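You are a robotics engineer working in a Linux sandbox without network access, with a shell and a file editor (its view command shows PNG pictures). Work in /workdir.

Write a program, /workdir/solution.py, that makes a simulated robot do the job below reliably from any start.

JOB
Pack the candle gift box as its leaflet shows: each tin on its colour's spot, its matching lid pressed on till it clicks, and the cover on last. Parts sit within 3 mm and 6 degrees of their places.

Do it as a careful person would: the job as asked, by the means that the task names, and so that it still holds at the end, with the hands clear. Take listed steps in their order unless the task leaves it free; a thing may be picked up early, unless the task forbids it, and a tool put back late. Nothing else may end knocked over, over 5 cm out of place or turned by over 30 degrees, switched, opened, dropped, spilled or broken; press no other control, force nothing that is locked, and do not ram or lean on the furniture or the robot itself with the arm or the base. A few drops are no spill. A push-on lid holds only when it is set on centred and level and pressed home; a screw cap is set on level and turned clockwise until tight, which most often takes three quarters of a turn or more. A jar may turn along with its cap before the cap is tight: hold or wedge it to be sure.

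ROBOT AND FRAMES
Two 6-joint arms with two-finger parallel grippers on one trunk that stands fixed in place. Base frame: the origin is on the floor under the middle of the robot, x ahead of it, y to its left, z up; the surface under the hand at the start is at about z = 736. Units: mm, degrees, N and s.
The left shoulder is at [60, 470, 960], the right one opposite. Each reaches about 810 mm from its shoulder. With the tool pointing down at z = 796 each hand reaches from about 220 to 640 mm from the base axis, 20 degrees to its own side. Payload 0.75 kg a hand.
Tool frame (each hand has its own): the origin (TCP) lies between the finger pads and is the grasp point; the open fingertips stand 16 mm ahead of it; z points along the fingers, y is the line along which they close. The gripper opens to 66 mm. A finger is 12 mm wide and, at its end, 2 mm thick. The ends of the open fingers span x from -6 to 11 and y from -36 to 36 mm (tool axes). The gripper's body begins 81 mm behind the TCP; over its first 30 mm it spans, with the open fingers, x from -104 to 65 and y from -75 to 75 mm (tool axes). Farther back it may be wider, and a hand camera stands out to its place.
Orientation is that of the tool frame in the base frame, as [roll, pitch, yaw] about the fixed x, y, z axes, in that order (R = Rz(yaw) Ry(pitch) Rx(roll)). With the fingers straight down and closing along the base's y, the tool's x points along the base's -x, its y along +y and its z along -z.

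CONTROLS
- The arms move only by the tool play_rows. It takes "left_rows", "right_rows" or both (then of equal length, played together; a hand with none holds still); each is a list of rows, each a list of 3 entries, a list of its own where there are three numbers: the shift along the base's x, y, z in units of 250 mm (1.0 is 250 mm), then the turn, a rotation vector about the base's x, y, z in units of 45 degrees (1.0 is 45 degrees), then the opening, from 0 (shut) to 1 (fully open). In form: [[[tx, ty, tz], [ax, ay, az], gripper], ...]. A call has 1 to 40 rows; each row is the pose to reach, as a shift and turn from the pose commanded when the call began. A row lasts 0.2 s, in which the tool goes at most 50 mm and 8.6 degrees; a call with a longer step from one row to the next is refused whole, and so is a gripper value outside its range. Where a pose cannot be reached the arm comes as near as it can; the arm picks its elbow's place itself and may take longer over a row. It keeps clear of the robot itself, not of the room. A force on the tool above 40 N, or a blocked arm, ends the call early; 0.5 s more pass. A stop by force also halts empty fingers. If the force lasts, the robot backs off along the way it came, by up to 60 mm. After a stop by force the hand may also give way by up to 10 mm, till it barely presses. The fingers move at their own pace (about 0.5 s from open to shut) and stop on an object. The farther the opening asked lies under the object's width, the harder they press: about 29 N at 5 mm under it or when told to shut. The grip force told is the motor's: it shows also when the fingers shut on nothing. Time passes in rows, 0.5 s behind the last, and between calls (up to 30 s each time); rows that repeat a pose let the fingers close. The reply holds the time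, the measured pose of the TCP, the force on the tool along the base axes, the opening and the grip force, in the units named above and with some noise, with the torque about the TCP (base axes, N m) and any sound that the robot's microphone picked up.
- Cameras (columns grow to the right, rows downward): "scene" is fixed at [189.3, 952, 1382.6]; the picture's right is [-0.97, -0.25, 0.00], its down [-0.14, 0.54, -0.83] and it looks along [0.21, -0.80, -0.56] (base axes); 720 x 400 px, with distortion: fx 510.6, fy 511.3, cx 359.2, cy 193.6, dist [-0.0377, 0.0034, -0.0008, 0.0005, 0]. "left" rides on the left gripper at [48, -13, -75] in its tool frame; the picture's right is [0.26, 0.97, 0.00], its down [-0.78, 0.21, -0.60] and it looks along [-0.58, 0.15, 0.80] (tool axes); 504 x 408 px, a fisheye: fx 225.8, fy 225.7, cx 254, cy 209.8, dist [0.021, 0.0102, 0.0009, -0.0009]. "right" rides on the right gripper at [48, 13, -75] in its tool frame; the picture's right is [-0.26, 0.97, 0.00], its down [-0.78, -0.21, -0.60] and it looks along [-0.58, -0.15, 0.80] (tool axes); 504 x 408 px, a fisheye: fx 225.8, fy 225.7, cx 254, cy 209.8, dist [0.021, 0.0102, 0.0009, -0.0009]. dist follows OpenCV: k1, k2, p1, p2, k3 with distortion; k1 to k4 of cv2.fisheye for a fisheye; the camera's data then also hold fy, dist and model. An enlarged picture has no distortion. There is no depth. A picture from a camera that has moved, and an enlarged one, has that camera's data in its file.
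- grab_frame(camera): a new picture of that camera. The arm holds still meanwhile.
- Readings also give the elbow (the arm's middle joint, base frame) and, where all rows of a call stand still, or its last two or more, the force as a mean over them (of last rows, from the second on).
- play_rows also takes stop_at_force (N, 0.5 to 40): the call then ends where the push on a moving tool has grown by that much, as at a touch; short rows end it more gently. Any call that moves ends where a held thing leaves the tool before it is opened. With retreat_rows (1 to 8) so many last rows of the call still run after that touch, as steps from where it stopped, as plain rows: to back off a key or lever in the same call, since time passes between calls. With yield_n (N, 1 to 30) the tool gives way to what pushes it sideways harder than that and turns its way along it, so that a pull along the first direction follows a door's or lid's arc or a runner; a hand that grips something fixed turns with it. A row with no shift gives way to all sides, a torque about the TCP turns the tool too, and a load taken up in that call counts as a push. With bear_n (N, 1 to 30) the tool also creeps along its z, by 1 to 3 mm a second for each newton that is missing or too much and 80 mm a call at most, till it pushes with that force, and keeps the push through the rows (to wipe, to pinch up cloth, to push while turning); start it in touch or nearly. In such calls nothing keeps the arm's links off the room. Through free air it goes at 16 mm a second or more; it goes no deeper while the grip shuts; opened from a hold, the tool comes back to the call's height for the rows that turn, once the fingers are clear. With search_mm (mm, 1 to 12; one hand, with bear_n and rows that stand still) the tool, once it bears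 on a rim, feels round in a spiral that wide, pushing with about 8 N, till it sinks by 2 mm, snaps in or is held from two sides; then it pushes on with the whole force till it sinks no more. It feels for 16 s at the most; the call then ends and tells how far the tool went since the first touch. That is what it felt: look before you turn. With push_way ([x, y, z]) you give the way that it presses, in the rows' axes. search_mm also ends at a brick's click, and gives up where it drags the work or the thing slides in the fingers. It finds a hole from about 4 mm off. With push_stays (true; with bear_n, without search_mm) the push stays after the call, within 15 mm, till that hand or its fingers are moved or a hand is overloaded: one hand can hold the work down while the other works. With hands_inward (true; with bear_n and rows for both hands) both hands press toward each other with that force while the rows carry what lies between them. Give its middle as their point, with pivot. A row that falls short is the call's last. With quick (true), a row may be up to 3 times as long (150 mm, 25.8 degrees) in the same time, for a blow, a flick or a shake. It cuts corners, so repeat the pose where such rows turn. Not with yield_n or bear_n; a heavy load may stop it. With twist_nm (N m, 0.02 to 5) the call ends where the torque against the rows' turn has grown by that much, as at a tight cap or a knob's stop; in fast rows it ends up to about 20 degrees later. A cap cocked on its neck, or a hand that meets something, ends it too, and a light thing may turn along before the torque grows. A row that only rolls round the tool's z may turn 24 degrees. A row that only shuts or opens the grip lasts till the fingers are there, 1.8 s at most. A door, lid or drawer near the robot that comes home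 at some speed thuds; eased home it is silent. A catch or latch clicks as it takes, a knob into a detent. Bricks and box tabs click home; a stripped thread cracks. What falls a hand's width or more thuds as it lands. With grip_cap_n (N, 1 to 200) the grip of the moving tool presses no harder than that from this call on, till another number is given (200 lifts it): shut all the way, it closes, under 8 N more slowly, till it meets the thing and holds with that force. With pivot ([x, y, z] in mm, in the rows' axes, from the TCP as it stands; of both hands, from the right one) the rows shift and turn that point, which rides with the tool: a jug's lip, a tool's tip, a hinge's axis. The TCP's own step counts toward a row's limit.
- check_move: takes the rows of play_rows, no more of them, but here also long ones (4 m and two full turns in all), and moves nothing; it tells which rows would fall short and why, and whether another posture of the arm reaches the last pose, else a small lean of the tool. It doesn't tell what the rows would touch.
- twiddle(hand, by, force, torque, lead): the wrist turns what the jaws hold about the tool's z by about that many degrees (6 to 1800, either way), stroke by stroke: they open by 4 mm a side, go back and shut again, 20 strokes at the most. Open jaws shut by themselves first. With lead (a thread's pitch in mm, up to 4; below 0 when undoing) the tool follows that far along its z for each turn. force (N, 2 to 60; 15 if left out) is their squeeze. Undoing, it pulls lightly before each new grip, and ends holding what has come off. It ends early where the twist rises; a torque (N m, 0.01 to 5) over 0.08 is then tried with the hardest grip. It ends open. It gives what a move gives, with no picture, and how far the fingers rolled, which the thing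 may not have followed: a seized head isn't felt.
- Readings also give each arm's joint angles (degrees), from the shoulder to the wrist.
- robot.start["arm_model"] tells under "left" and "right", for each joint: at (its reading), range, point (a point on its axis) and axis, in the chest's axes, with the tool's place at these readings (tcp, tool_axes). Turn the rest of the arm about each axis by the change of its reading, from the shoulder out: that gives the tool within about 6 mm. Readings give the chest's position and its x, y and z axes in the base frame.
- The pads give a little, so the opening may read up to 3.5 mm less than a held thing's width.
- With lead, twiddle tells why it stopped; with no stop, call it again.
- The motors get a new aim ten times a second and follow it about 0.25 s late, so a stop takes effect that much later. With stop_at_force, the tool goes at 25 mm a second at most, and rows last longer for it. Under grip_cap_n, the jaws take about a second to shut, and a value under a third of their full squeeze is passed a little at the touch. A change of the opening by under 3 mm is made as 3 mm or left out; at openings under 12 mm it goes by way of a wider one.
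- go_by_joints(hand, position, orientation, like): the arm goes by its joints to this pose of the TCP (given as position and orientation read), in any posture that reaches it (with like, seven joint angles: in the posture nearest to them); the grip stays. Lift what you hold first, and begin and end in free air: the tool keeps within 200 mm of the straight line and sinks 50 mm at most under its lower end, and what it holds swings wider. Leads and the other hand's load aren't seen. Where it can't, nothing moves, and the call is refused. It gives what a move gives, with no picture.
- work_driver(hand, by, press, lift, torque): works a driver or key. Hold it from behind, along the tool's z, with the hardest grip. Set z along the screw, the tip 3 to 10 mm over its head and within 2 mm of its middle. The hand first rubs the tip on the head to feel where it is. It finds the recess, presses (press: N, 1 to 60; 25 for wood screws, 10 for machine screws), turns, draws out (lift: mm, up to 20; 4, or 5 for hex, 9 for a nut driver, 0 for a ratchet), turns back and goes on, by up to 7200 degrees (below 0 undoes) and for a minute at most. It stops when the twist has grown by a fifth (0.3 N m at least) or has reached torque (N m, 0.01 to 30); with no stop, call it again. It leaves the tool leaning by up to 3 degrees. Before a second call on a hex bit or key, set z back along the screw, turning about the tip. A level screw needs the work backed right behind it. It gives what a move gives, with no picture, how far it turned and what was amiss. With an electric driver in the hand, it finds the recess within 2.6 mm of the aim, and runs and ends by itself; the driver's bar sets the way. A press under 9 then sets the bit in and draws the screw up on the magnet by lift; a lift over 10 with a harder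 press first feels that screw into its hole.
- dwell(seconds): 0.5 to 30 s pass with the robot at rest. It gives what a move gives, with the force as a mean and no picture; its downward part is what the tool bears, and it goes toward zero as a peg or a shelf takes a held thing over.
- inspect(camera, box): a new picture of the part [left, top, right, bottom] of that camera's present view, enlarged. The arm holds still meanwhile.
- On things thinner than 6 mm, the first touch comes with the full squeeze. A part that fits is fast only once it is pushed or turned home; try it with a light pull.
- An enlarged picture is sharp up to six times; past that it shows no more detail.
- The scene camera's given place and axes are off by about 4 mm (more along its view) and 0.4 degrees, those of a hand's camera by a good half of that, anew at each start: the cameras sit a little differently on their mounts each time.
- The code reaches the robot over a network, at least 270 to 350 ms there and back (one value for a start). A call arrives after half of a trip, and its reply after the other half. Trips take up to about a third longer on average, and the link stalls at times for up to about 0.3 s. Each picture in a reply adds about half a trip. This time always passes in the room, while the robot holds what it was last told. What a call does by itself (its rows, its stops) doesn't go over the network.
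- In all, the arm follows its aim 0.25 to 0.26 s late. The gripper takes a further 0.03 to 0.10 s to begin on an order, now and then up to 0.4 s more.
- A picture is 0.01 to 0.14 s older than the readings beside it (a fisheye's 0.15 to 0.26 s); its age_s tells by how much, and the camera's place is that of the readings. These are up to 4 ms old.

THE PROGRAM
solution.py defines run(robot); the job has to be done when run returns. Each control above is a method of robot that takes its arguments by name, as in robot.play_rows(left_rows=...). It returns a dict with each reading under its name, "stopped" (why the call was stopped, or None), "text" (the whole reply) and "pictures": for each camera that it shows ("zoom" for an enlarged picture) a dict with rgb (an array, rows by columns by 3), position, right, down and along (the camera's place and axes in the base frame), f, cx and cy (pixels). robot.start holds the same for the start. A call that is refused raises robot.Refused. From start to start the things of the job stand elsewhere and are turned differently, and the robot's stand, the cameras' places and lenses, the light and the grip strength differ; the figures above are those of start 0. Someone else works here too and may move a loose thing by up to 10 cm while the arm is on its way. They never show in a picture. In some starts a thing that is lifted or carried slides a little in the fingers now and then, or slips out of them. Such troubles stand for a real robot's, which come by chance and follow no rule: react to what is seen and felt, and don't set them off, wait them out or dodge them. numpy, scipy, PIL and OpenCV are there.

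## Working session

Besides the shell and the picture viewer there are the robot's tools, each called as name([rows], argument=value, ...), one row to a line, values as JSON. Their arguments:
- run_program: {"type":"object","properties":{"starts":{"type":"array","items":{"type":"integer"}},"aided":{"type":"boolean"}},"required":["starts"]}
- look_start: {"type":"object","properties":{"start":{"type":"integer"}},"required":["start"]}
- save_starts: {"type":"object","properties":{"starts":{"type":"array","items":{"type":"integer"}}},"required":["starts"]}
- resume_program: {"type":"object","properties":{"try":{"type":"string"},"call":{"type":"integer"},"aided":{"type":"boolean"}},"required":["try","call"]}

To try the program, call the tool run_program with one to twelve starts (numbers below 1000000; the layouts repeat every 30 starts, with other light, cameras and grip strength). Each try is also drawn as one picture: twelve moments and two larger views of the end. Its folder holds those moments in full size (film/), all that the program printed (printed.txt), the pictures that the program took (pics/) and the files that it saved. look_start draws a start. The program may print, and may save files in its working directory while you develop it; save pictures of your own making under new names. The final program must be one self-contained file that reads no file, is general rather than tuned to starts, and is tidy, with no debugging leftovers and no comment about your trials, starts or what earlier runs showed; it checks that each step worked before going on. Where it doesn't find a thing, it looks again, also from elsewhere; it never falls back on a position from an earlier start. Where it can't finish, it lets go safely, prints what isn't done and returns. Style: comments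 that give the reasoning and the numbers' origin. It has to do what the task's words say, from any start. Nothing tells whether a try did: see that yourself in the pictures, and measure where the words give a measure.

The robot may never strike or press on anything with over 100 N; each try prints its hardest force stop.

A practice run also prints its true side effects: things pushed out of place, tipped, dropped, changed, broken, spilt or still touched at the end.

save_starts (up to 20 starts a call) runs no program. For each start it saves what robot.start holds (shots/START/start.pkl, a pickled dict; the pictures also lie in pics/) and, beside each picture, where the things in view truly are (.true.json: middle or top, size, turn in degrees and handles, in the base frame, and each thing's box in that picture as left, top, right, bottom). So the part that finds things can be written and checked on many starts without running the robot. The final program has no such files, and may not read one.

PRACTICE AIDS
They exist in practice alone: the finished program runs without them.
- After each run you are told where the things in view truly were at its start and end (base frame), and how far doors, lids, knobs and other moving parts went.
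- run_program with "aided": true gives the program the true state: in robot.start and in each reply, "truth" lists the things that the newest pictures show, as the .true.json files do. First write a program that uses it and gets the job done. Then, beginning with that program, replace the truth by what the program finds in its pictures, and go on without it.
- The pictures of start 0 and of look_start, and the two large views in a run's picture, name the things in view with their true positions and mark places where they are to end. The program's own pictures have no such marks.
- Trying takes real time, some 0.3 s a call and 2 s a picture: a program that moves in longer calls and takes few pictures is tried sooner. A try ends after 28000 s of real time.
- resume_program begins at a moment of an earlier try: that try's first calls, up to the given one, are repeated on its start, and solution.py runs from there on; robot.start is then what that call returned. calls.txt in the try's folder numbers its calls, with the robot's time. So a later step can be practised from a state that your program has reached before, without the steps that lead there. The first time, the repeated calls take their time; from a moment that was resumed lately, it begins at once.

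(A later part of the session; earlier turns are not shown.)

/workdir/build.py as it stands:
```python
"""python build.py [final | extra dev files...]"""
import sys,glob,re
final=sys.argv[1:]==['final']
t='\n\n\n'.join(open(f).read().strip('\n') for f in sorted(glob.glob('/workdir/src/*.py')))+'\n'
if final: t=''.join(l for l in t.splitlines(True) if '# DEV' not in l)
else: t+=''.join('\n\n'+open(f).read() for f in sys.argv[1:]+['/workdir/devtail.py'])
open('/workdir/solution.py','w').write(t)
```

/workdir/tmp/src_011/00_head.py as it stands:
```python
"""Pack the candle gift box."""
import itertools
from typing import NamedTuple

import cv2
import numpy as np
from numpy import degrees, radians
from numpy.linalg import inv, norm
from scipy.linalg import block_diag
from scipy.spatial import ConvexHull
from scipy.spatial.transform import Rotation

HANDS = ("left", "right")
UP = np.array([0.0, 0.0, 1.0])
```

```bash
cd /workdir && cat src/00_head.py src/80_job.py src/90_run.py
```

```text
"""Pack the candle gift box as its leaflet shows.

The leaflet's steps are: the long divider, the two short dividers, the six tins on their
spots, the six lids pressed on, the matchbox in the side pocket, and the cover.

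The parts have about a millimetre of clearance, while the arms' readings are off by several
millimetres and degrees. So the program keeps a model of the kit, and fits its edges to every
picture from the hand cameras. One Kalman filter estimates the parts' poses together with the
arms' errors, and a part is lined up with its seat by what the cameras show of both.

The job is a loop: look for whatever is missing, pick the first step that is not seen to be
done, plan a grip that suits both ends of the move, do it, and check it. A setback only leads
back to the top of that loop, so a part that was moved or dropped is found and taken again.

Units are mm, N and degrees, except that joint angles and twists are in radians.
Poses are 4 x 4 matrices, in the base frame unless they are called local.
"""
import contextlib
import itertools
from typing import NamedTuple

import cv2
import numpy as np
from numpy import degrees, radians
from numpy.linalg import inv, norm
from scipy.linalg import block_diag, eigvalsh
from scipy.spatial import ConvexHull
from scipy.spatial.transform import Rotation

HANDS = ("left", "right")
UP = np.array([0.0, 0.0, 1.0])


# ---------------------------------------------------------------- handling

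# Close to its shoulder and this high over the table, a hand is out of everything's way.
PERCH_RADIUS, PERCH_HEIGHT = 235.0, 220.0
FINGERTIP = np.array([7.0, 0.0, 15.7])


def in_hand(body, watched=True):
    """The doubt about a held thing; the pads fix it along their own line.

    The hand's own camera cannot tell a thing's tilt, and sees a divider only edge on.
    Unless the other hand watches, it is best to trust the grip in these.
    """
    if body.kind == "divider":
        return spread(1.5, 0.4, 1.5, 1, 1.5, 0.7) * (1 if watched else 0.1)
    return spread(2, 1, 2, *((1.5, 2.5) if watched else (0.4, 0.4)), 0 if body.colour else 1.5)


class Hands:
    """The single actions: looking, taking, setting down and pressing."""

    def __init__(self, robot):
        self.scene = scene = Scene(robot)
        self.robot, self.world, self.arms, self.planner = robot, scene.world, scene.arms, Planner(scene)

    def perch(self, arm, yaw=0):
        above = flat(*arm.shoulder[:2], self.scene.table.local[2, 3] + PERCH_HEIGHT, yaw)
        return above @ pose((PERCH_RADIUS, 0, 0), STRAIGHT_DOWN)

    def other(self, arm):
        return self.arms["left" if arm.hand == "right" else "right"]

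    def travel(self, arm, goal):
        if arm.is_contorted():
            arm.unwind(self.perch(arm))
        arm.go(*self.planner.route(arm, goal))

    def park(self, arm):
        goal = self.perch(arm)
        if norm(goal[:3, 3] - arm.pose[:3, 3]) > 30:
            self.travel(arm, goal)

    def make_way(self, arm, point):
        """Park the other arm, unless it is a good way off on its own side."""
        side = 1 if arm.hand == "left" else -1
        if side * (point[1] - self.other(arm).pose[1, 3]) < 330:
            self.park(self.other(arm))

    # -- looking

    def survey(self):
        """Find the box, then view the table round it with both hands, which also calibrates them."""
        scene, planner = self.scene, self.planner
        for hand, arm in self.arms.items():
            scene.digest(scene.take(arm, self.robot.start["pictures"][hand]))
        for arm in self.arms.values():
            arm.go(self.perch(arm))
        for yaw, arm in itertools.product((0, 35, -35, 70, -70), self.arms.values()):
            if not scene.box.known:
                arm.go(raised(self.perch(arm, yaw), 80))
                scene.look(arm)
        if not scene.box.known:
            raise Trouble("the box is nowhere to be seen")
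        for arm in sorted(self.arms.values(), key=lambda a: norm(a.shoulder - scene.box.pose[:3, 3])):
            # Till the leaflet is found, it is taken to stand right behind the box.
            planner.mark_ends(scene.leaflet.pose if scene.leaflet.known else scene.box.pose @ flat(0, BOX_HALF[1]))
            self.park(self.other(arm))
            for view in planner.varied_views(arm, self.spots((-110, -30)), 7):
                with contextlib.suppress(Trouble):  # one view more or less does not matter
                    self.travel(arm, view)
                    scene.look(arm)
        scene.calibrate()

    def spots(self, depths):
        """Spots along the table, so far behind the box. A view takes in some 200 mm round its spot."""
        return apply(self.scene.box.pose, grid(range(-240, 401, 160), depths, 0))

    def glance(self, point, turn=0):
        """Look at a spot with whichever hand gets nearest; gives a list of at most one picture."""
        for distance, lean in GLANCES:
            for arm in sorted(self.arms.values(), key=lambda a: norm(a.shoulder - point)):
                goal = self.planner.viewpoint(arm, point, distance, lean, turn)
                if goal is not None:
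                    self.make_way(arm, goal[:3, 3])
                    arm.opening = 1.0
                    self.travel(arm, goal)
                    return [self.scene.look(arm)]
        return []

    def find(self, body, seat):
        """Look for a thing where it last was, then all over the table.

        A thing with a seat is one that is handled: it may have fallen over, or into that seat.
        """
        scene, last = self.scene, apply(body.pose, body.middle)

        def fallen(hint, least):
            if seat is None or not pictures:
                return None
            hints = [body.pose if body.known and not body.astray else None, hint, seat.pose]
            return scene.seek_fallen(body, pictures, [T for T in hints if T is not None], least)

        note('FIND', body.name, last)  # DEV
        # Far from the kit there may be a wall or other people's things.
        kit = [*self.planner.ground, *(b.pose[:2, 3] for b in scene.things if b.known and b is not scene.leaflet)]
        spots = [spot for spot in self.spots((-150, 10, 170)) if norm(kit - spot[:2], axis=1).min() < 130]
        spots.sort(key=lambda spot: norm((spot - last)[:2]))
        for spot in ([last] if body.known else []) + spots:
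            pictures = self.glance(spot)
            if not pictures:
                continue
            if scene.seen(body) and not body.upset:
                return
            # One view can only hint at how a thing lies; it takes others to be sure.
            T = fallen(None, POSSIBLE)
            if T is None and spot is not last:
                continue
            pictures = pictures if T is None else []
            for turn in (40, -40, 0):
                if len(pictures) < 3:
                    pictures += self.glance(spot if T is None else apply(T, body.middle), turn)
                if scene.seen(body) and not body.upset:
                    return
            T = fallen(T, LIKELY)
            if T is not None:
                scene.adopt(body, T, pictures)
                return
            if body.parent is scene.box:    # it was seen to go in, and it lies nowhere near: it is hidden
                body.astray = False
                return
        raise Trouble(f"the {body.name} is nowhere to be seen")

    def post_watcher(self, arm, seat):
        """Have the other hand's camera face a seat from the side; gives that arm or None."""
        watcher = self.other(arm)
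        for distance, lean in WATCHES:
            goal = self.planner.viewpoint(watcher, seat.pose[:3, 3], distance, lean)
            if goal is not None and norm(goal[:3, 3] - arm.pose[:3, 3]) > 230:
                if norm(goal[:3, 3] - watcher.pose[:3, 3]) > 15:
                    self.travel(watcher, goal)
                return watcher
        return None

    # -- taking

    def clasp(self, body, move):
        """Close the fingers on a thing as planned; gives its pose in the hand."""
        scene, (_, arm, grip, held, _) = self.scene, move
        tool = self.planner.stance(arm, body, held, body.pose, grip.gap)[1]
        if tool is None:
            raise Trouble(f"the {body.name} cannot be taken as planned")
        on_body = inv(body.pose) @ tool
        clear = min(apply(body.pose, body.corners)[:, 2].max() - apply(tool, PAD)[2], 20) + 9
        # The fingers come down on either side of the thing, also if it is tilted.
        way = unit(UP - tool[2, 1] * tool[:3, 1])

        def goal(height):
            return pose(way * height) @ body.pose @ on_body @ inv(arm.tool.local)

        def look():
            scene.look(arm)
            # A thing that has fallen over may show nothing but bare metal, which tells nothing.
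            there = scene.seen(body, SHADED) or tilt_of(body.pose) > UPRIGHT and not scene.missed(body)
            if not there or norm((body.pose @ on_body - tool)[:3, 3]) > 10:
                body.astray = not scene.seen(body)
                raise Trouble(f"the {body.name} is not where it was")

        self.make_way(arm, tool[:3, 3])
        arm.opening = 1.0
        self.travel(arm, goal(clear + 25))
        look()
        arm.opening = grip.gap / FULL_GAP
        arm.go(goal(clear), step=12, learn=0.8)
        look()
        arm.settle(goal(clear), 2.0)
        arm.go(goal(0), step=6)
        arm.settle(goal(0), 1.3)
        arm.grip(0, grip_cap_n=grip.force)
        note('gripped', body.name, arm.gap, tw(twist_to(arm.pose, goal(0))), arm.force)  # DEV
        # The pads give, so the gap reads up to 3.5 mm less than the width.
        if not max(0.6, grip.width - 3.5) < arm.gap < grip.width + 1.5:
            body.upset = body.parent is scene.table and body.kind in GRIPS
            raise Trouble(f"the fingers did not close well on the {body.name}")
        local = inv(arm.tool.pose) @ body.pose @ on_body @ held
        local[1, 3] -= apply(local, grip.point)[1]
        return local

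    def take(self, body, move):
        arm = move.arm
        self.world.put(body, arm.tool, 0.4 * in_hand(body, not body.colour), self.clasp(body, move))
        arm.held, arm.held_gap, arm.held_width, body.play = body, arm.gap, move.grip.width, in_hand(body)

    def slide(self, body, move):
        """Draw a thing over the table to a seat near by."""
        arm = move.arm
        self.clasp(body, move)
        body.astray = True
        arm.go(raised(move.seat.pose @ inv(body.pose) @ arm.pose, 0.5), step=5, learn=0)
        self.world.put(body, self.scene.table, standing(body), move.seat.local)
        arm.grip(move.grip.gap)
        arm.go(raised(arm.pose, 40), step=10, learn=0)
        arm.grip(FULL_GAP)
        self.scene.look(arm)

    # -- setting down

    def set_down(self, arm, seat, carry=True):
        """Bring the held thing to a seat, let it in, let go, and see that it sits there."""
        scene, body = self.scene, arm.held
        gap = arm.held_width + LET_GO
        tool = self.planner.stance(arm, body, body.local, seat.pose, gap, MARGINS + NO_MARGIN)[1] if carry else arm.pose
        if tool is None:
            raise Trouble(f"the {body.name} cannot be put there as it is held")
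        local = seat.local @ flat(0, 0, 0, yaw_of(inv(seat.pose) @ tool @ body.local))
        if not body.colour:
            local = local @ flat(0, 0, 0, -wrap(yaw_of(local) - yaw_of(seat.local), 180))
        holder = next((b for b in (scene.box, scene.rack) if b in seat.parent.lineage()), None)
        # The hand's own camera sees a divider edge on, and lids and the cover hide their seats from it.
        watched = holder is not None and body.kind not in ("tin", "candle")

        def goal(height):
            return raised(seat.parent.pose @ local @ inv(arm.tool.local @ body.local), height)

        def look():
            pictures, seen = [], holder is None
            if watcher:
                corners = body.bounds.corners
                pictures.append(scene.peer(watcher, np.vstack([apply(body.pose, corners), apply(seat.pose, corners)])))
                note('  peer', scene.report.get(body), scene.report.get(holder), 'off', tw(twist_to(np.eye(4), inv(seat.parent.pose @ local) @ body.pose)))  # DEV
                seen = scene.seen(holder, SHADED)
            pictures.append(scene.look(arm))
            note('  own', scene.report.get(body), scene.report.get(seat.parent), 'off', tw(twist_to(np.eye(4), inv(seat.parent.pose @ local) @ body.pose)), 'slid', arm.held and tw(twist_to(first, body.local)), arm.gap, arm.force)  # DEV
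            if arm.held and not (seen or scene.seen(holder, SHADED)) and (watcher or scene.missed(holder)):
                holder.astray = True
                raise Trouble(f"the {holder.name} is not where it was")
            return pictures

        def follow():
            self.world.loosen(body, 0.3 * in_hand(body, watcher))
            look()

        first = body.local  # DEV
        if carry:
            arm.go(raised(arm.pose, 25), step=10, learn=0.8)
        watcher = self.post_watcher(arm, seat) if watched else None
        if carry:
            if not watcher:
                self.make_way(arm, seat.pose[:3, 3])
            self.travel(arm, goal(seat.mouth + 22))
            if watched:     # this hand may only now have left the best place to watch from
                watcher = self.post_watcher(arm, seat)
            self.world.loosen(body, in_hand(body, watcher))
            look()
            arm.go(goal(seat.mouth + 6), step=8, learn=0.8)
        follow()
        self.let_in(arm, seat, goal, follow)
        if seat.middle:
            self.true_up(arm, seat, follow)

        arm.held = None
        on_table = seat.parent is scene.table
        off = apply(inv(seat.parent.pose) @ body.pose, body.middle) - apply(local, body.middle)
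        shift = flat(*off[:2]) if on_table or seat.middle else np.eye(4)
        play = seat.play if not on_table else standing(body) if tilt_of(local) < 1 else anyhow(body)
        self.world.put(body, seat.parent, play, shift @ local)
        arm.grip(gap, grip_cap_n=200)
        arm.go(raised(arm.pose, 28 if tilt_of(local) < 1 else 45), step=10, learn=0)
        arm.grip(FULL_GAP)
        if seat.parent is scene.box:
            scene.packed(body)
        pictures = look()
        found = scene.gauge(body, pictures[::-1] if body.kind == "divider" else pictures)
        note('placed', body.name, np.array(seat.error(body, body.pose)))  # DEV
        if on_table:    # unless it stands on its foot, it may have toppled or rolled
            body.upset = found is None or tilt_of(local) > 1
        elif found is None or not seat.takes(body, body.parent.pose @ found):
            self.unseat(body, found)
            raise Trouble(f"the {body.name} does not sit right")

    def put_by(self, arm):
        """The last resort: lower a held thing onto whatever is under it, and let go."""
        height = np.inf
< truncated lines 316-362 >
... a thing that is in, and still held, to the middle of its compartment."""
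        body, box = arm.held, self.scene.box
        for _ in range(4):
            offset = (apply(box.pose, (*seat.middle, 0)) - apply(body.pose, body.middle))[:2]
            note('  true', offset)  # DEV
            if norm(offset) < 1.1:
                return
            arm.edge(flat(*offset, 0.5 - seat.error(body, body.pose)[1]) @ arm.pose, 0.9)
            if body.kind == "lid":      # it takes its tin along
                seat.parent.local = flat(*(inv(box.pose) @ body.pose)[:2, 3], BOX_FLOOR)
            follow()

    def press(self, arm, lid):
        """Press on a lid's middle with the shut fingertips, harder and harder till it clicks."""
        axes, top = arm.pose[:3, :3], apply(lid.pose, UP * LID_HEIGHT)

        def goal(height):
            return pose(top + UP * height, axes) @ pose(-FINGERTIP)

        arm.grip(0)
        arm.go(goal(8), step=8, learn=0.8)
        arm.settle(goal(3), 1.5)
        # Push fits take up to about 25 N, and the robot stops at 40 N.
        for force in (7, 12, 18, 24, 29, 34):
            if not arm.clicked:
                arm.push(top, arm.force * (0.3, 0.3, 1) - UP * force)
                note('PUSH', force, arm.force, tw(twist_to(goal(0), arm.pose)))  # DEV
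        arm.go(goal(22), step=10, learn=0)
        arm.grip(FULL_GAP)

# ---------------------------------------------------------------- the job

TURNS = 12          # actions spent on one part before the job is given up
LAST_TRY = 5        # at putting a held thing aside properly, before it is just let down
CENTRED = 2.0       # mm; leaves a millimetre of the allowed three for the cameras' error
# Shifts and turns of the box, well short of the 5 cm and 30 degrees by which a thing may end out of place.
DRAWS = list(itertools.product([(0, 0, 0), *ring(18, 0, 8), *ring(36, 0, 12)], (0, -11, 11, -21, 21)))


class Job(Hands):
    """Works through the leaflet, always at the first step that is not seen to be done."""

    def __init__(self, robot):
        super().__init__(robot)
        scene, box, depth = self.scene, self.scene.box, BOX_RIM - BOX_FLOOR
        places = [flat(WELL_MIDDLE, 0, BOX_FLOOR)] + [flat(x, 0, BOX_FLOOR, 90) for x in CROSSINGS]
        # How well each is lined up is about half of its clearance.
        self.seats = {d: Seat(box, T, depth, 0.8, play=spread(0.5, 0.3, 0, 0.6, 0, 0.15))
                      for d, T in zip(scene.dividers, places)}
        for c, tin in scene.tins.items():
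            self.seats[tin] = Seat(box, flat(*SPOTS[c], BOX_FLOOR), depth, 1.1,
                                   play=spread(1.2, 1.2, 0, 0, 0, 0), middle=SPOTS[c])
        for c, lid in scene.lids.items():
            # An unpressed lid rests 1.5 mm high.
            self.seats[lid] = Seat(scene.tins[c], flat(0, 0, LID_SEAT + 1.5), TIN_TOP - LID_SEAT, 0.9, 4.0,
                                   middle=SPOTS[c])
        pocket = (np.mean(POCKET_X), 0)
        self.seats[scene.matchbox] = Seat(box, flat(*pocket, BOX_FLOOR, 90), depth, 1.1,
                                          play=spread(1.5, 1, 0, 0, 0, 0.8), middle=pocket)
        # The box's walls centre the cover. It rests on the lids, so shifting it would drag the tins.
        self.seats[scene.cover] = Seat(box, flat(0, 0, COVER_SEAT), 32, 1.0, play=spread(0.8, 0.8, 0, 0, 0, 0.5))
        self.current = None     # the part that is being worked on
        self.box_home = None    # where the box stood before it was first drawn
        self.turns = dict.fromkeys([*self.seats, None], 0)
        self.centrings, self.draws = dict.fromkeys(self.seats, 0), dict.fromkeys(self.seats, 0)

    def is_in(self, body):
        seat = self.seats[body]
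        return body.parent is seat.parent and seat.error(body, body.pose)[0] < PITCH / 2

    def is_askew(self, body):
        """Neither in a seat nor standing on the table."""
        return body.parent is self.scene.table and (tilt_of(body.local) > 1 or body.local[2, 3] > 1)

    def is_done(self, body):
        if body.kind == "lid":
            return body not in self.scene.things
        seat, allowed = self.seats[body], CENTRED if self.centrings[body] < 2 else 3.0
        return self.is_in(body) and (not seat.middle or seat.error(body, body.pose)[0] < allowed)

    def to_do(self):
        """The contents are checked before the cover goes on; after that they are hidden."""
        return [] if self.is_in(self.scene.cover) else [body for body in self.seats if not self.is_done(body)]

    def take_stock(self):
        """Find whatever is missing. A part that lies in its seat belongs to it."""
        scene = self.scene
        # What has fallen comes first, as it may hide other things; a fallen cover can hide them all.
        for body in sorted(scene.things, key=lambda b: not b.upset):
            if not body.known or body.upset or body.astray and not self.is_askew(scene.cover):
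                self.find(body, self.seats.get(body))
        for body, seat in self.seats.items():
            if body.parent is scene.table and seat.takes(body, body.pose):
                E = inv(seat.pose) @ body.pose
                self.world.put(body, seat.parent, seat.play, seat.local @ flat(*E[:2, 3] * bool(seat.middle)))
                if seat.parent is scene.box:
                    scene.packed(body)

    def plan(self, body):
        """The next move toward its seat for a part that is about upright."""
        if tilt_of(body.pose) > UPRIGHT:
            return Move()
        stops = self.planner.free_seats(body, self.arms.values())
        if body.kind == "divider":  # it stands only in a slot, so it is passed on by the slot of its twin
            stops = [self.seats[d] for d in self.scene.dividers if d.solids is body.solids and not self.is_in(d)]
        box, solids = self.scene.box, self.scene.box.solids
        if body.kind == "matchbox":     # it goes in beside the candles, also if they are yet to come
            box.shape(solids + [Drum(LID_RADIUS + 1, (0, BOX_FLOOR + LID_SEAT + LID_HEIGHT), c, SPOTS[c])
                                for c, tin in self.scene.tins.items() if not self.is_in(tin)])
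        move = self.planner.deliver(body, self.seats[body], stops)
        box.shape(solids)
        return move

    def choose(self, bodies):
        """Tins may go in in any order, and so may lids: one that is hard to get at waits,
        since the others may be in its way."""
        best = (bodies[0], Move())
        for body in bodies:
            move = self.plan(body)
            note('PLAN', body.name, move.cost, move.arm and (move.arm.hand, round(180 - tilt_of(move.held)), move.seat.parent.name, move.seat.pose[:2, 3], round(tilt_of(move.seat.pose))))  # DEV
            if move.cost < EASY:
                return body, move
            if move.cost < best[1].cost:
                best = (body, move)
        return best

    def bring(self, body, move):
        if not move.arm:
            body.astray, body.upset = True, body.parent is self.scene.table
            raise Trouble(f"no arm can bring the {body.name} to its place")
        note('MOVE', body.name, move.cost, move.seat.parent.name, round(tilt_of(move.seat.pose)))  # DEV
        self.take(body, move)
        move.arm.clicked = False
        self.set_down(move.arm, move.seat)
        if body.kind == "lid" and self.is_in(body):
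            self.close(move.arm, body)

    def close(self, arm, lid):
        """Press a lid home. The click counts, even if the move then goes wrong."""
        tin = lid.parent
        try:
            self.press(arm, lid)
        finally:
            if arm.clicked:
                self.scene.closed(tin, lid)
        self.world.loosen(tin, tin.play)
        self.scene.look(arm)
        note('closed', self.scene.report.get(tin), np.array(self.seats[tin].error(tin, tin.pose)))  # DEV
        if not arm.clicked:
            raise Trouble(f"the {lid.name} did not click")

    def centre(self, body):
        """Shift a part to the middle of its compartment without taking it out."""
        seat = self.seats[body]._replace(mouth=0, within=0.8)
        note('CENTRE', body.name, seat.error(body, body.pose)[0])  # DEV
        self.centrings[body] += 1
        move = self.planner.deliver(body, seat, [])
        if not move.arm:
            raise Trouble(f"no hand gets at the {body.name}")
        self.take(body, move)
        self.set_down(move.arm, seat, carry=False)

    def draw_box(self, moves):
        """Draw the box nearer, or round, if that makes some parts' moves much easier; tells if it did."""
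        scene, planner, box = self.scene, self.planner, self.scene.box
        # Round things go in from any side, and nothing helps a thing that no hand gets at.
        costs = {b: move.cost for b, move in moves.items() if not b.colour and (move.arm or planner.holds(b, b.pose))}
        body = max(costs, key=costs.get, default=None)
        # Dividers have the least clearance, so they need the steadiest arm.
        if body is None or costs[body] < (STEADY if body.kind == "divider" else HARD) or self.draws[body] >= 2:
            return False
        self.draws[body] += 1
        contents, start = [b for b in scene.things if box in b.lineage()], box.local
        home = start if self.box_home is None else self.box_home
        holds, best = planner.holds(box, box.pose, WALL_GRIPS), Move(sum(costs.values()) - 4)
        for shift, turn in DRAWS:
            seat = Seat(scene.table, flat(*home[:3, 3] + shift, yaw_of(home) + turn))
            if planner.room(apply(seat.pose, skin(grid(*map(both, BOX_HALF), 10), 8)), 5, contents) > 0:
                box.local = seat.local
                cost = sum(self.plan(b).cost for b in costs) + abs(turn) / 10
                box.local = start
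                if cost < best.cost and (move := planner.join(box, holds, seat)).arm:
                    best = move._replace(cost=cost)
        if best.arm:
            note('DRAW', body.name, tw(twist_to(start, best.seat.local)), best.cost)  # DEV
            self.box_home = home
            self.slide(box, best)
        return bool(best.arm)

    def contents_in_order(self):
        """The last chance to see the contents, before the cover hides them."""
        for body in self.scene.things:
            if body.parent is self.scene.box:
                self.world.loosen(body, 0.5 * body.play)
        for turn in (25, -25):
            self.glance(self.scene.box.pose[:3, 3], turn)
        self.take_stock()
        return self.to_do() == [self.scene.cover]

    def advance(self):
        """Do one action toward the first step that is not done."""
        # What has fallen is first stood on the table, so that what it fell on can be checked.
        for body in filter(self.is_askew, self.to_do()):
            self.current, move = body, self.planner.clearing(body)
            if move.arm:
                self.bring(body, move)
                return
        self.current = body = self.to_do()[0]
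        # The tins leave the fingers no room at the box's wall, so it is first placed for what comes after them.
        if body.kind == "tin" and not any(map(self.is_in, self.scene.tins.values())):
            if self.draw_box({b: self.plan(b) for b in (self.scene.matchbox, self.scene.cover)}):
                return
        if self.is_in(body) and body.kind != "lid":
            self.centre(body)
        elif body is not self.scene.cover or self.contents_in_order():
            rest = [b for b in self.to_do()[1:] if b.colour and b.kind == body.kind and not self.is_in(b)]
            self.current, move = self.choose([body] + rest)
            if not self.draw_box({self.current: move}):
                self.bring(self.current, move)

    def spare_seat(self, arm):
        """Somewhere to put a held thing aside, the way up that it is held."""
        scene, body = self.scene, arm.held
        if body.kind == "divider":
            return Seat(scene.rack, flat(0, RACK_SLOTS[scene.dividers.index(body)], RACK_FLOOR), 9, 0.8, play=IN_RACK)
        for seat in self.planner.free_seats(body, self.arms.values()):
            if tilt_of(body.pose) > 45:
                seat = laid(body, seat, resting(body.pose))
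            if self.planner.stance(arm, body, body.local, seat.pose, FULL_GAP)[0] < FAIR:
                return seat
        raise Trouble(f"there is no room for the {body.name}")

    def recover(self, failures):
        """Get both hands empty and into free air, after so many vain tries at that."""
        for arm in self.arms.values():
            if arm.held and not arm.holds():
                self.unseat(arm.held)
                arm.held = None
            if not arm.held and arm.opening == 0:
                arm.grip(arm.gap + LET_GO + 2, grip_cap_n=200)
            if arm.stopped or arm.pose[2, 3] < self.scene.table.local[2, 3] + BOW_TOP:
                arm.back_off(35)
        for arm in self.arms.values():
            # A divider that is let go anywhere but in a slot falls flat, and cannot be picked up again.
            if arm.held and failures >= (LAST_TRY if arm.held.kind == "divider" else 2):
                self.put_by(arm)
            elif body := arm.held:
                self.set_down(arm, self.spare_seat(arm))
                body.upset |= body.kind == "lid"    # one that would not go on may be the wrong way up

    def work(self):
        self.survey()
        setbacks = 0    # in a row, without the hands coming free in between
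        while True:
            self.current = None
            try:
                if setbacks:
                    self.recover(setbacks - 1)
                setbacks = 0
                self.take_stock()
                if not len(self.planner.ground):
                    self.planner.map_table()
                    self.scene.leaflet.worth = 0
                if not self.to_do():
                    return
                self.advance()
            except Trouble as trouble:
                note('TROUBLE', trouble)  # DEV
                print(f"Setback: {trouble}")
                setbacks += 1
            self.turns[self.current] += 1
            if self.turns[self.current] >= TURNS:
                return

    def finish(self):
        for attempt in range(3):
            try:
                self.recover(attempt * LAST_TRY)
                for arm in self.arms.values():
                    self.park(arm)
                break
            except Trouble as trouble:
                print(f"Setback while clearing the hands: {trouble}")
        left = self.to_do()
        print("Not done: " + ", ".join(body.name for body in left) if left else "The gift box is packed.")


def run(robot):
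    job = Job(robot)
    try:
        job.work()
    except Exception as error:      # whatever it is, the hands must still let go
        note(traceback.format_exc())  # DEV
        print(f"The job was broken off: {error!r}")
    job.finish()
```

```bash
cd /workdir && python build.py && awk 'length>120' src/*.py | grep -v DEV | head; python -m pyflakes solution.py 2>&1 | head; cat pre.py; cat ev.py
```

```text
python3.13: No module named pyflakes
"""montage of the last look at the contents; prints its call number"""
import sys,glob,os,re,cv2,numpy as np
T=[]
for d in sorted(glob.glob(f'runs/{sys.argv[1]}_*')):
    C=[l.split() for l in open(d+'/calls.txt') if l[0].isdigit()];P=[(int(c[0]),c[3][0]) for c in C if c[3] in('grab_frame','inspect')]
    fs=sorted((f for f in glob.glob(d+'/pics/*.png') if not os.path.basename(f).startswith('000_')),key=lambda f:int(os.path.basename(f).split('_')[0]))
    if len(P)<100: continue
    assert len(fs)==len(P),(len(fs),len(P));k=list(re.finditer('ig{5,}',''.join(p[1] for p in P)))[-1].end()-3
    print(os.path.basename(d),P[k][0],end='; ');im=cv2.imread(fs[k])[60:320,70:430];cv2.putText(im,d.split('start')[1],(4,20),0,.7,(0,0,255),2);T.append(im)
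T+=[T[0]*0]*(-len(T)%4);cv2.imwrite('tmp/v.png',np.vstack([np.hstack(T[i:i+4]) for i in range(0,len(T),4)]))
"""ev.py RUNGLOB: outside events in the truth: things that moved while not near a hand, and drops"""
import sys,glob,pickle,numpy as np
for d in sorted(glob.glob('/workdir/runs/'+sys.argv[1])):
    L=pickle.load(open(d+'/log.pkl','rb'));last={};out=[]
    for i,(n,k,r) in enumerate(L):
        if not isinstance(r,dict): continue
        if r.get('stopped') and 'left the tool' in r['stopped']: out.append(f'{i}:DROP')
        H=[np.array(r[h+'_position']) for h in('left','right') if h+'_position' in r] or H
        for t in r.get('truth') or []:
            nm=t['name'];c=np.array(t['centre']);near=min(np.linalg.norm(c-h) for h in H)<60
            if nm=='short divider': continue
            if nm in last:
                c0,n0,i0,y0=last[nm];dd=np.linalg.norm(c-c0)
                if dd>5 and not near and (not n0 or out and out[-1].endswith('DROP') and i-int(out[-1].split(':')[0])<3) and not 'divider' in nm: out.append(f"{i0}-{i}:{nm.replace('candle ','')} {dd:.0f}mm tilt{t['tilt']} turn{(t.get('yaw') or 0)-(y0 or 0):.0f}")
            last[nm]=(c,near,i,t.get('yaw'))
    print(d.split('/')[-1],'; '.join(out[:9]))
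```

run_program(starts=[128], aided=true)

```text
start 128: the program ran to its end; ended at 1228 s after 665 calls; force stops 0; side effects: none; picture: runs/059_start128/film.png
truly, at the start (base frame, mm): teal gift box middle [440.0, 207.0, 752.0], turned -84.0 degrees; long divider middle [351.0, 430.0, 754.0], turned -93.0 degrees; short divider middle [315.0, 432.0, 754.0], turned -93.0 degrees; short divider middle [279.0, 434.0, 754.0], turned -93.0 degrees; purple candle tin middle [591.0, -32.0, 756.0], turned -128.0 degrees; pink candle tin middle [412.0, -134.0, 756.0], turned -108.0 degrees; yellow candle tin middle [605.0, -129.0, 756.0], turned -96.0 degrees; green candle tin middle [488.0, -43.0, 756.0], turned -74.0 degrees; blue candle tin middle [482.0, 46.0, 756.0], turned -46.0 degrees; orange candle tin middle [496.0, -127.0, 756.0], turned -40.0 degrees; long matchbox middle [330.0, 220.0, 756.0], turned -81.0 degrees; teal box cover middle [460.0, 470.0, 764.0], turned -85.0 degrees; purple tin lid middle [315.0, 38.0, 742.0], turned -81.0 degrees; pink tin lid middle [399.0, -52.0, 742.0], turned -80.0 degrees; yellow tin lid middle [324.0, -132.0, 742.0], turned -91.0 degrees; green tin lid middle [322.0, 112.0, 742.0], turned -89.0 degrees
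truly, at the end (base frame, mm): teal gift box middle [440.0, 207.0, 752.0], turned -84.0 degrees; teal box cover middle [440.0, 207.0, 779.0], turned -84.0 degrees; brass wing nut middle [327.0, -510.0, 746.0], turned -73.0 degrees; divider rack middle [314.0, 432.0, 742.0], turned -92.0 degrees; red tip plug middle [331.0, -371.0, 746.0], turned -85.0 degrees; mould tube middle [324.0, -292.0, 770.0], turned -85.0 degrees; red tip plug middle [408.0, -364.0, 746.0], turned -85.0 degrees; mould stand middle [423.0, -572.0, 792.0], turned -85.0 degrees; mould tube middle [402.0, -286.0, 770.0], turned -85.0 degrees; red tip plug middle [486.0, -358.0, 746.0], turned -85.0 degrees; mould tube middle [479.0, -279.0, 770.0], turned -85.0 degrees; pouring plate middle [548.0, -561.0, 752.0], turned -85.0 degrees; plate rest middle [548.0, -561.0, 741.0], turned -85.0 degrees; red tip plug middle [564.0, -351.0, 746.0], turned -85.0 degrees; mould tube middle [557.0, -272.0, 770.0], turned -85.0 degrees; gift box leaflet middle [664.0, 245.0, 868.0], turned -84.0 degrees
The gift box is packed.
TRUE 15 [('blue tin', (1.8, 0)), ('pink tin', (1.6, 0)), ('yellow tin', (1.6, 0))] tilt 0
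{'BLOCKED': 1, 'CENTRE': 0, 'FIND': 3, 'REFIT': 1, 'DRAW': 0}
```

```bash
cd /workdir && cat runs/059_start128/printed.txt | tail -8; python ev.py '059*'; grep -n -E "TROUBLE|FIND|BLOCKED|REFIT" runs/059_start128/notes.txt | cut -c1-150; sed -n 1,400p src/70_plan.py
```

```text
The gift box is packed.
TRUE 15 [('blue tin', (1.8, 0)), ('pink tin', (1.6, 0)), ('yellow tin', (1.6, 0))] tilt 0
{'BLOCKED': 1, 'CENTRE': 0, 'FIND': 3, 'REFIT': 1, 'DRAW': 0}
059_start128 
44:[50 118s] BLOCKED
69:[69 148s] FIND yellow tin [ 606.41 -127.39 755.41]
71:[71 153s] FIND pink tin [ 412.22 -131.94 755.42]
536:[487 910s] REFIT 2 [('yellow tin', (25, 0.43), (25, 0.72))]
709:[630 1160s] FIND pink tin [468.25 225.63 760.24]
# ---------------------------------------------------------------- planning

PAD = np.array([4.6, 0.0, 12.5])    # the middle of the fingertips' pads (tool axes)
VIEW_HEIGHT = 130.0                 # over the table; twice that of the tallest part
# Distances and leans at which a spot shows just short of the fingertips, clear of them.
GLANCES = ((20, 0), (70, 15), (130, 30), (210, 40))
# The same for a hand that watches the other from outside of its sweep.
WATCHES = ((250, 40), (250, 30), (250, 20), (310, 40), (310, 28), (370, 40), (450, 42), (540, 44), (640, 46))
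# The wrist leans back to reach far, and forward to keep off the robot's stand.
LEANS = (0, 10, 20, 27, 34, 40, 45, 50, 54, 57, 60, -15, -27)
WIDEST_ROLL = 150                   # degrees either way; keeps the last joint off its stop at 175
LET_GO = 7.0                        # mm that the fingers open beyond a thing's width
UPRIGHT = 30                        # degrees of tilt up to which a thing is still taken from above
# Costs of moves. With an upright hand in the open a move costs about 2, with a lean of 45 degrees 10.
STEADY, EASY, FAIR, HARD = 7, 10, 16, 20
# Margins of room and of reach (mm) let a plan survive small changes; the scantier ones cost extra.
# Only a thing that is already in the hand may use up the last of them.
MARGINS, NO_MARGIN = [(-1, 10), (-2.5, 5), (-2.5, 1)], [(-3.7, 0)]
# On the next tables, things up to 115 mm tall stand from about 105 mm beside the kit.
ELBOW_ROOM, NEIGHBOURS_HEIGHT = 87.0, 132.0
# The upper front corner of the plate that the arms stand on, and the size of their feet, as
# check_move tells them, plus 20 mm for the difference between a hand's true and read place.
STAND, FOOT_RADIUS = np.array([190.0, 630.0, 855.0]), 125.0


class Grip(NamedTuple):
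    point: tuple            # of the thing, between the pads
    width: float            # of the thing there
    gap: float              # of the fingers while they come down on it
    force: float = 200      # N; 200 is the full squeeze
    turn: tuple = (0, 0, 0)     # of the hand, from closing along the thing's y (degrees)
    rise: float = 0.05      # mm higher for each degree of lean, as a corner of the tip dips
    leans: tuple = LEANS

    def held(self, lean):
        """Where the thing sits in the tool frame when taken with this lean."""
        axes = rot(radians(self.turn)) @ tool_axes(0, lean)
        return pose(PAD) @ inv(pose(self.point + UP * self.rise * abs(lean), axes))


# Each is taken so high that the fingertips stay above the box's rim when it is in:
# a tin by its neck, the cover by the knot of its bow. The hollow matchbox gets a light grip.
GRIPS = {
    "divider": [Grip((-x, 0, 21.5), 3.0, 24) for x in (0, 20, 37)],
    "tin": [Grip((0, 0, 37.2), 2 * NECK_RADIUS, FULL_GAP)],
    "lid": [Grip((0, 0, 8.0), 2 * LID_RADIUS, FULL_GAP)],
    "candle": [Grip((0, 0, LID_SEAT + 8.0), 2 * LID_RADIUS, 60)],
    "matchbox": [Grip((-x, 0, 36.0), 2 * MATCHBOX_HALF[1], 38, 12) for x in (0, 20)],
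    "cover": [Grip((0, 0, 42.0), 20.0, 42)],
}
WALL_GRIPS = [Grip((0, y, BOX_RIM - 6), 3.0, 20) for y in both(WELL_Y + 1.5)]


def side_grip(point, width, force=200, roll=0, leans=range(-180, 180, 5), spare=20):
    return Grip(point, width, min(width + spare, FULL_GAP), force, (roll, 0, 0), 0, leans)


# A thing that has fallen over is taken from any side. A tin that lies in a compartment is taken by
# its ends, so far off its axis that the fingertips stay above the rim, and clear of the next tin.
SIDE_GRIPS = {
    "tin": [side_grip((0, 0, 22), 2 * TIN_RADIUS), side_grip((0, 0, 37.2), 2 * NECK_RADIUS)]
    + [side_grip((0, -12 * s, TIN_TOP / 2), TIN_TOP, 12, 90 * s, [0], spare) for spare in (20, 8) for s in both(1)],
    "lid": [side_grip((0, 0, LID_HEIGHT / 2), 2 * LID_RADIUS)],
    "matchbox": [side_grip((0, 0, 21), 2 * MATCHBOX_HALF[1], 12)]
    + [side_grip((0, 0, 21), MATCHBOX_HEIGHT, 12, roll) for roll in both(90)],
}


class Seat(NamedTuple):
    """Where a thing is to go."""
    parent: Body
    local: np.ndarray
    mouth: float = 0.0      # the height over the seat at which the thing begins to enter
    within: float = 3.0     # how well it must be lined up there
    proud: float = 2.5      # how far above the seat it may be found and still be in
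    play: np.ndarray = FIXED
    middle: tuple = None    # where in the box it is to be centred, if nothing guides it there

    @property
    def pose(self):
        return self.parent.pose @ self.local

    def error(self, body, T):
        """How far a pose is off: sideways, in height (mm) and in turn (degrees)."""
        E = inv(self.pose) @ T
        shift = apply(T, body.middle) - apply(self.pose, body.middle)
        return norm(shift[:2]), shift[2], np.hypot(tilt_of(E), 0 if body.colour else wrap(yaw_of(E), 180))

    def takes(self, body, T):
        side, height, turn = self.error(body, T)
        return side < 6 and abs(height) < self.proud + 1 and turn < 7


class Move(NamedTuple):
    """One handling of a thing; without a seat, just a way to hold it."""
    cost: float = np.inf
    arm: Arm = None
    grip: Grip = None
    held: np.ndarray = None
    seat: Seat = None


def skin(corners, step):
    """Points on the edges of a convex solid and on the lines across it."""
    corners = np.asarray(corners, float)
    points = np.vstack([np.linspace(a, b, int(2 * norm(b - a) / step) + 2)
                        for a, b in itertools.combinations(corners, 2)])
    return np.vstack([corners, points[np.unique(points // step, axis=0, return_index=True)[1]]])


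CAMERA_BODY = ((22, 68), (-36, 36), (-115, -66))
HAND_SKIN = np.vstack([skin(list(itertools.product(*part)), 16) for part in (*PALM, CAMERA_BODY)])
FINGER_SKIN = np.vstack([skin(solid.corners, step) for solid, step in zip(finger_solids(1), (4, 10))])


def hand_points(gap):
    """Points on the hand, and the room that each needs: more, the farther from the tips."""
    finger = FINGER_SKIN + (0, gap / 2, 0)
    points = np.vstack([HAND_SKIN, finger, finger * (1, -1, 1)])
    return points, 0.1 * (16 - points[:, 2])


def resting(T):
    """The nearest orientation in which one of a thing's axes is plumb."""
    axis = T[:3, np.abs(T[2, :3]).argmax()]
    turn = np.cross(axis * np.sign(axis[2]), UP)
    return rot(unit(turn) * np.arcsin(norm(turn))) @ T[:3, :3]


def laid(body, spot, axes):
    """The seat of a thing that lies on a spot of the table with these axes."""
    T = pose(matrix=axes) @ pose(-body.middle)
    return spot._replace(local=pose((*spot.local[:2, 3], -apply(T, body.corners)[:, 2].min())) @ T)


class Planner:
    """Chooses tool poses that an arm reaches and that touch nothing."""

    def __init__(self, scene):
        self.scene = scene
        self.frame = np.eye(4)      # of the row of tables: x along the foot of their leaflets, y to the wall
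        self.ends = both(np.inf)    # of this table's share of that row
        self.ground = []            # points that are sure to be on the table

    def mark_ends(self, frame):
        """Whatever lies beyond the things found so far is taken for the neighbours'."""
        kit = np.vstack([apply(inv(frame) @ b.pose, b.corners) for b in self.scene.things if b.known])[:, 0]
        self.frame, self.ends = frame, (kit.min() - ELBOW_ROOM, kit.max() + ELBOW_ROOM)

    def map_table(self):
        """The table's edges are not known, but it must reach at least between the parts."""
        scene = self.scene
        x, y, _ = sum(b.pose[:3, 0] for b in (scene.box, scene.cover, scene.rack, scene.leaflet))
        self.mark_ends(flat(*scene.leaflet.pose[:3, 3], degrees(np.arctan2(y, x))))
        hull = ConvexHull([b.pose[:2, 3] for b in scene.things if b is not scene.leaflet])
        cells = grid(*(np.arange(a, b, 10) for a, b in zip(hull.min_bound - 7, hull.max_bound + 7)), 1)
        self.ground = cells[(cells @ hull.equations.T).max(1) < 8, :2]

    def intrusion(self, points):
        """How deep points lie round the robot's stand, its arms' feet or the neighbours' things."""
        x, y, z = points[:, 0], np.abs(points[:, 1]), points[:, 2]
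        shoulder, (along, _, up) = self.scene.arms["left"].shoulder, apply(inv(self.frame), points).T
        stand = (STAND - np.c_[x, y, z]).min(1)
        foot = np.minimum(FOOT_RADIUS - np.hypot(x - shoulder[0], y - shoulder[1]), shoulder[2] - z)
        beside = np.minimum(np.maximum(self.ends[0] - along, along - self.ends[1]), NEIGHBOURS_HEIGHT - up)
        return max(0, stand.max(), foot.max(), beside.max())

    def room(self, points, needs, ignore=()):
        """The least room that these points have to spare from the table and the things."""
        needs = needs + np.zeros(len(points))
        least = (points[:, 2] - self.scene.table.local[2, 3] - needs).min()
        for body in self.scene.things:
            if body.known and body not in ignore:
                local = apply(inv(body.pose), points)
                near = body.bounds.distance(local) - needs < least
                if near.any():
                    least = min(least, *((s.distance(local[near]) - needs[near]).min() for s in body.solids))
        return least

    def pinches_only(self, body, held, tool, gap):
        """Whether the fingertips, 2 mm thick, have nothing under or between them but this thing."""
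        points = np.vstack([grid((0, 9), np.arange(-gap / 2 - 2, gap / 2 + 2.5), z) for z in (15, 8)])
        beside = np.min([solid.distance(apply(inv(held), points)) for solid in body.solids], 0) > 0
        return self.room(apply(tool, points[beside]), 0, [body]) > -0.8

    def stance(self, arm, body, held, place, gap, margins=MARGINS):
        """The best (cost, tool pose) for a thing, held so, to be at a place."""
        points, needs = hand_points(gap)
        upper = points[:, 2] < 0
        # A round thing may be held from any side; the first is where the fingers close level.
        turns = degrees(np.arctan2(place[2, 1], place[2, 0] + 1e-6)) + np.arange(0, 360, 15)
        # Closing fingers swivel the cover on the table, so at a pinch they may come at it askew.
        skews = (0, -14, 14) if body.kind == "cover" and np.allclose(place, body.pose) else [0]
        options = []
        for turn, skew in itertools.product(turns if body.colour else (0, 180), skews):
            tool = place @ flat(0, 0, 0, turn + skew) @ inv(held)
            lean = 180 - tilt_of(tool)
            if lean < 66 and arm.stretch(tool) < REACH[1] and abs(arm.swivels(tool)[1]) < WIDEST_ROLL:
                # An upright hand that faces away from its shoulder is steadiest, a stretched arm least.
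                cost = ((wrap(heading(tool) - arm.bearing(tool[:3, 3])) / 90) ** 2 + (6 * tool[2, 1]) ** 2
                        + (lean / 31) ** 2 + max(0, lean - 34) / 4 + (max(0, arm.stretch(tool) - 550) / 35) ** 2)
                options.append((cost + abs(skew) / 2, tool))
        best = (np.inf, None)
        for cost, tool in sorted(options, key=lambda option: option[0]):
            if cost < best[0] and abs(tool[2, 1]) < 0.55:
                placed = apply(tool, points)
                tips, rest = (self.room(placed[part], needs[part], [body]) for part in (~upper, upper))
                cost += max(0, 2.5 - tips) + max(0, 8 - rest) / 4 + self.intrusion(placed)
                for room, reach in margins:
                    if (cost + 10 - reach < best[0] and min(tips, rest - 2) > room
                            and self.pinches_only(body, held, tool, gap)
                            and all(arm.reaches(raised(tool, h), reach) for h in (0, 55))):
                        best = (cost + 10 - reach, tool)
        return best

    def holds(self, body, place, grips=None, taking=True):
        """All ways to hold a thing at a place, the best first."""
        found = []
        for grip, lean in ((g, lean) for g in grips or GRIPS[body.kind] for lean in g.leans):
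            held, gap = grip.held(lean), grip.gap if taking else grip.width + LET_GO
            if min(solid.distance(apply(inv(held), HAND_SKIN)).min() for solid in body.solids) > 6:
                # A grip off the middle sags, and a camera that leans forward sees little.
                extra = abs(grip.point[0]) / 15 + 3 * (grip.leans is LEANS and lean < 0)
                found += [Move(extra + self.stance(arm, body, held, place, gap)[0], arm, grip, held)
                          for arm in self.scene.arms.values()]
        return sorted((hold for hold in found if hold.cost < np.inf), key=lambda hold: hold.cost)

    def join(self, body, holds, seat):
        """The best move that one of these holds also allows at a seat."""
        best = Move()
        for hold in holds:
            if hold.cost < best.cost:
                gap = hold.grip.gap if seat.parent is self.scene.table else hold.grip.width + LET_GO
                cost = hold.cost + self.stance(hold.arm, body, hold.held, seat.pose, gap)[0]
                if cost < best.cost:
                    best = hold._replace(cost=cost, seat=seat)
        return best

    def free_seats(self, body, near):
        """Seats on the table with room for a thing and the fingers, those nearest to some arms first."""
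        table = self.scene.table
        others = [b for b in self.scene.things if b.known and b is not body and b.parent is table]
        (x, y, _), yaw = body.high, yaw_of(body.pose)
        spine = apply(flat(0, 0, table.local[2, 3], yaw), grid(np.linspace(y - x, x - y, 5), [0], 7))
        points = (np.pad(self.ground, ((0, 0), (0, 1)))[:, None] + spine).reshape(-1, 3)
        room = np.min([(b.solids[0] if b.colour and tilt_of(b.pose) < 5 else b.bounds).distance(
            apply(inv(b.pose), points)) for b in others], 0).reshape(-1, 5).min(1)
        cells = self.ground[room > (y + 10 if body.colour else 1.4 * y + 10)]
        while len(cells):
            cell = cells[np.max([norm(cells - arm.shoulder[:2], axis=1) for arm in near], 0).argmin()]
            yield Seat(table, flat(*cell, 0, yaw))
            cells = cells[norm(cells - cell, axis=1) > 25]

    def deliver(self, body, seat, stops):
        """The move that takes a thing to its seat, or to a stop from where it can be taken on."""
        holds = self.holds(body, body.pose)
        best = self.join(body, holds, seat)
        # Passing a thing on is a second handling, so it must be well worth it.
        if holds and best.cost > 6:
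            onward = self.holds(body, seat.pose, taking=False)
            for tried, stop in enumerate(stops):
                if tried >= (10 if best.cost < HARD else 60):
                    break
                move = self.join(body, holds, stop)
                if move.cost + 2 < best.cost:
                    move = move._replace(cost=move.cost + 2 + self.join(body, onward, stop).cost)
                    best = min(best, move, key=lambda each: each.cost)
        return best

    def righting(self, body, place, moves, limit, spots=None):
        """The first of so many moves that stand a fallen thing up.

        One move swings the hand from leaning one way to leaning the other, which tips the
        thing by a quarter turn. It may first have to be laid so that this is enough, and
        before that be brought, as it lies, to where the hand has room to lean.
        """
        holds = [hold for hold in self.holds(body, place, SIDE_GRIPS[body.kind]) if hold.cost < limit]
        near = [arm for arm in self.scene.arms.values() if holds and arm is holds[0].arm]
        rests = {1: [np.eye(3)], 2: [rot((0, a, 0)) for a in both(np.pi / 2)], 3: [resting(place)]}[moves]
        for spot in holds and (spots or itertools.islice(self.free_seats(body, near), 0, 60, 3)):
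            for rest, yaw in itertools.product(rests, [0] if moves == 1 and body.colour else range(0, 360, 45)):
                seat = laid(body, spot, rot(UP * radians(yaw)) @ rest)
                move = self.join(body, holds, seat)
                if move.cost < limit and (moves == 1 or self.righting(body, seat.pose, moves - 1, limit, [spot]).arm):
                    return move
        return Move()

    def clearing(self, body):
        """The move that stands a fallen thing on the table, or is the first step to that."""
        holds = self.holds(body, body.pose) if tilt_of(body.pose) < UPRIGHT else []
        seats = itertools.islice(self.free_seats(body, self.scene.arms.values()), 30)
        plain = sorted((self.join(body, holds, seat) for seat in seats), key=lambda move: move.cost)
        rightings = (self.righting(body, body.pose, moves, limit)
                     for limit in (FAIR, 2 * HARD) for moves in (1, 2, 3) if body.kind in SIDE_GRIPS)
        return next((move for move in itertools.chain(plain, rightings) if move.arm), Move())

    def viewpoint(self, arm, point, distance, lean, turn=0):
        """A tool pose that faces a point on the table from a distance, or None."""
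        yaw = arm.bearing(point) + turn
        height = self.scene.table.local[2, 3] + VIEW_HEIGHT + 0.2 * max(0, distance - 280)
        tool = pose(apply(flat(*point[:2], height, yaw), (-distance, 0, 0)), tool_axes(yaw, lean))
        points, needs = hand_points(FULL_GAP)
        for tool in (raised(tool, lift) for lift in (0, 25, 50, 75)):
            placed = apply(tool, points)
            _, back, up = apply(inv(self.frame), placed).T
            before_leaflets = (back < up * np.tan(SHEET_LEAN) - 20).all()
            if (before_leaflets and abs(arm.swivels(tool)[1]) < WIDEST_ROLL and not self.intrusion(placed - 20 * UP)
                    and arm.reaches(tool, 10) and arm.reaches(raised(tool, 55)) and self.room(placed, needs) > 20):
                return tool
        return None

    def varied_views(self, arm, spots, count):
        """Views of some spots that differ in every joint, which is what tells the joints' errors apart."""
        tools = []
        for distance, lean in GLANCES + WATCHES:
            if distance < 150 or len(tools) < 4 * count:    # far views only for want of near ones
                views = (self.viewpoint(arm, spot, distance, lean, turn)
                         for spot in spots for turn in range(-60, 61, 15))
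                tools += [tool for tool in views if tool is not None]
        angles = np.array([arm.q] + [arm.angles_for(tool) for tool in tools])
        angles /= angles.std(0) + radians(5)
        chosen = [0]
        for _ in range(min(count, len(tools))):
            chosen.append(norm(angles[:, None] - angles[chosen], axis=2).min(1).argmax())
        return sorted((tools[i - 1] for i in chosen[1:]), key=heading)

    def route(self, arm, goal):
        """Poses that lead up, across and down to a goal, no higher than need be."""
        points, needs = hand_points(arm.gap)
        if arm.held:
            load = apply(arm.held.local, skin(arm.held.bounds.corners, 12))
            points, needs = np.vstack([points, load]), np.r_[needs, np.zeros(len(load))]
        start = arm.pose
        level = min(start[2, 3], goal[2, 3])

        def clear(T):
            placed = apply(T, points)
            return self.room(placed, needs, [arm.held]) > 14 and not self.intrusion(placed)

        for back, lift in sorted(itertools.product((0, 50, 100), range(0, 250, 15)), key=sum):
            ends = [raised(T, max(0, level + lift - T[2, 3])) for T in (start, goal)]
            vias = [ends[0]] + [pose(-back * self.frame[:3, 1]) @ T for T in ends if back] + [ends[1]]
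            if all(map(clear, vias)) and all(legs := [arm.across(a, b) for a, b in zip(vias, vias[1:])]):
                vias = sum(legs, ends[:1])
                if all(clear(T) for a, b in zip(vias, vias[1:]) for T in arm.line(a, b, 25)):
                    return [T for T in vias if not (np.allclose(T, start) or np.allclose(T, goal))] + [goal]
        raise Trouble(f"the {arm.hand} arm has no clear way to {goal[:3, 3].round()}")
```

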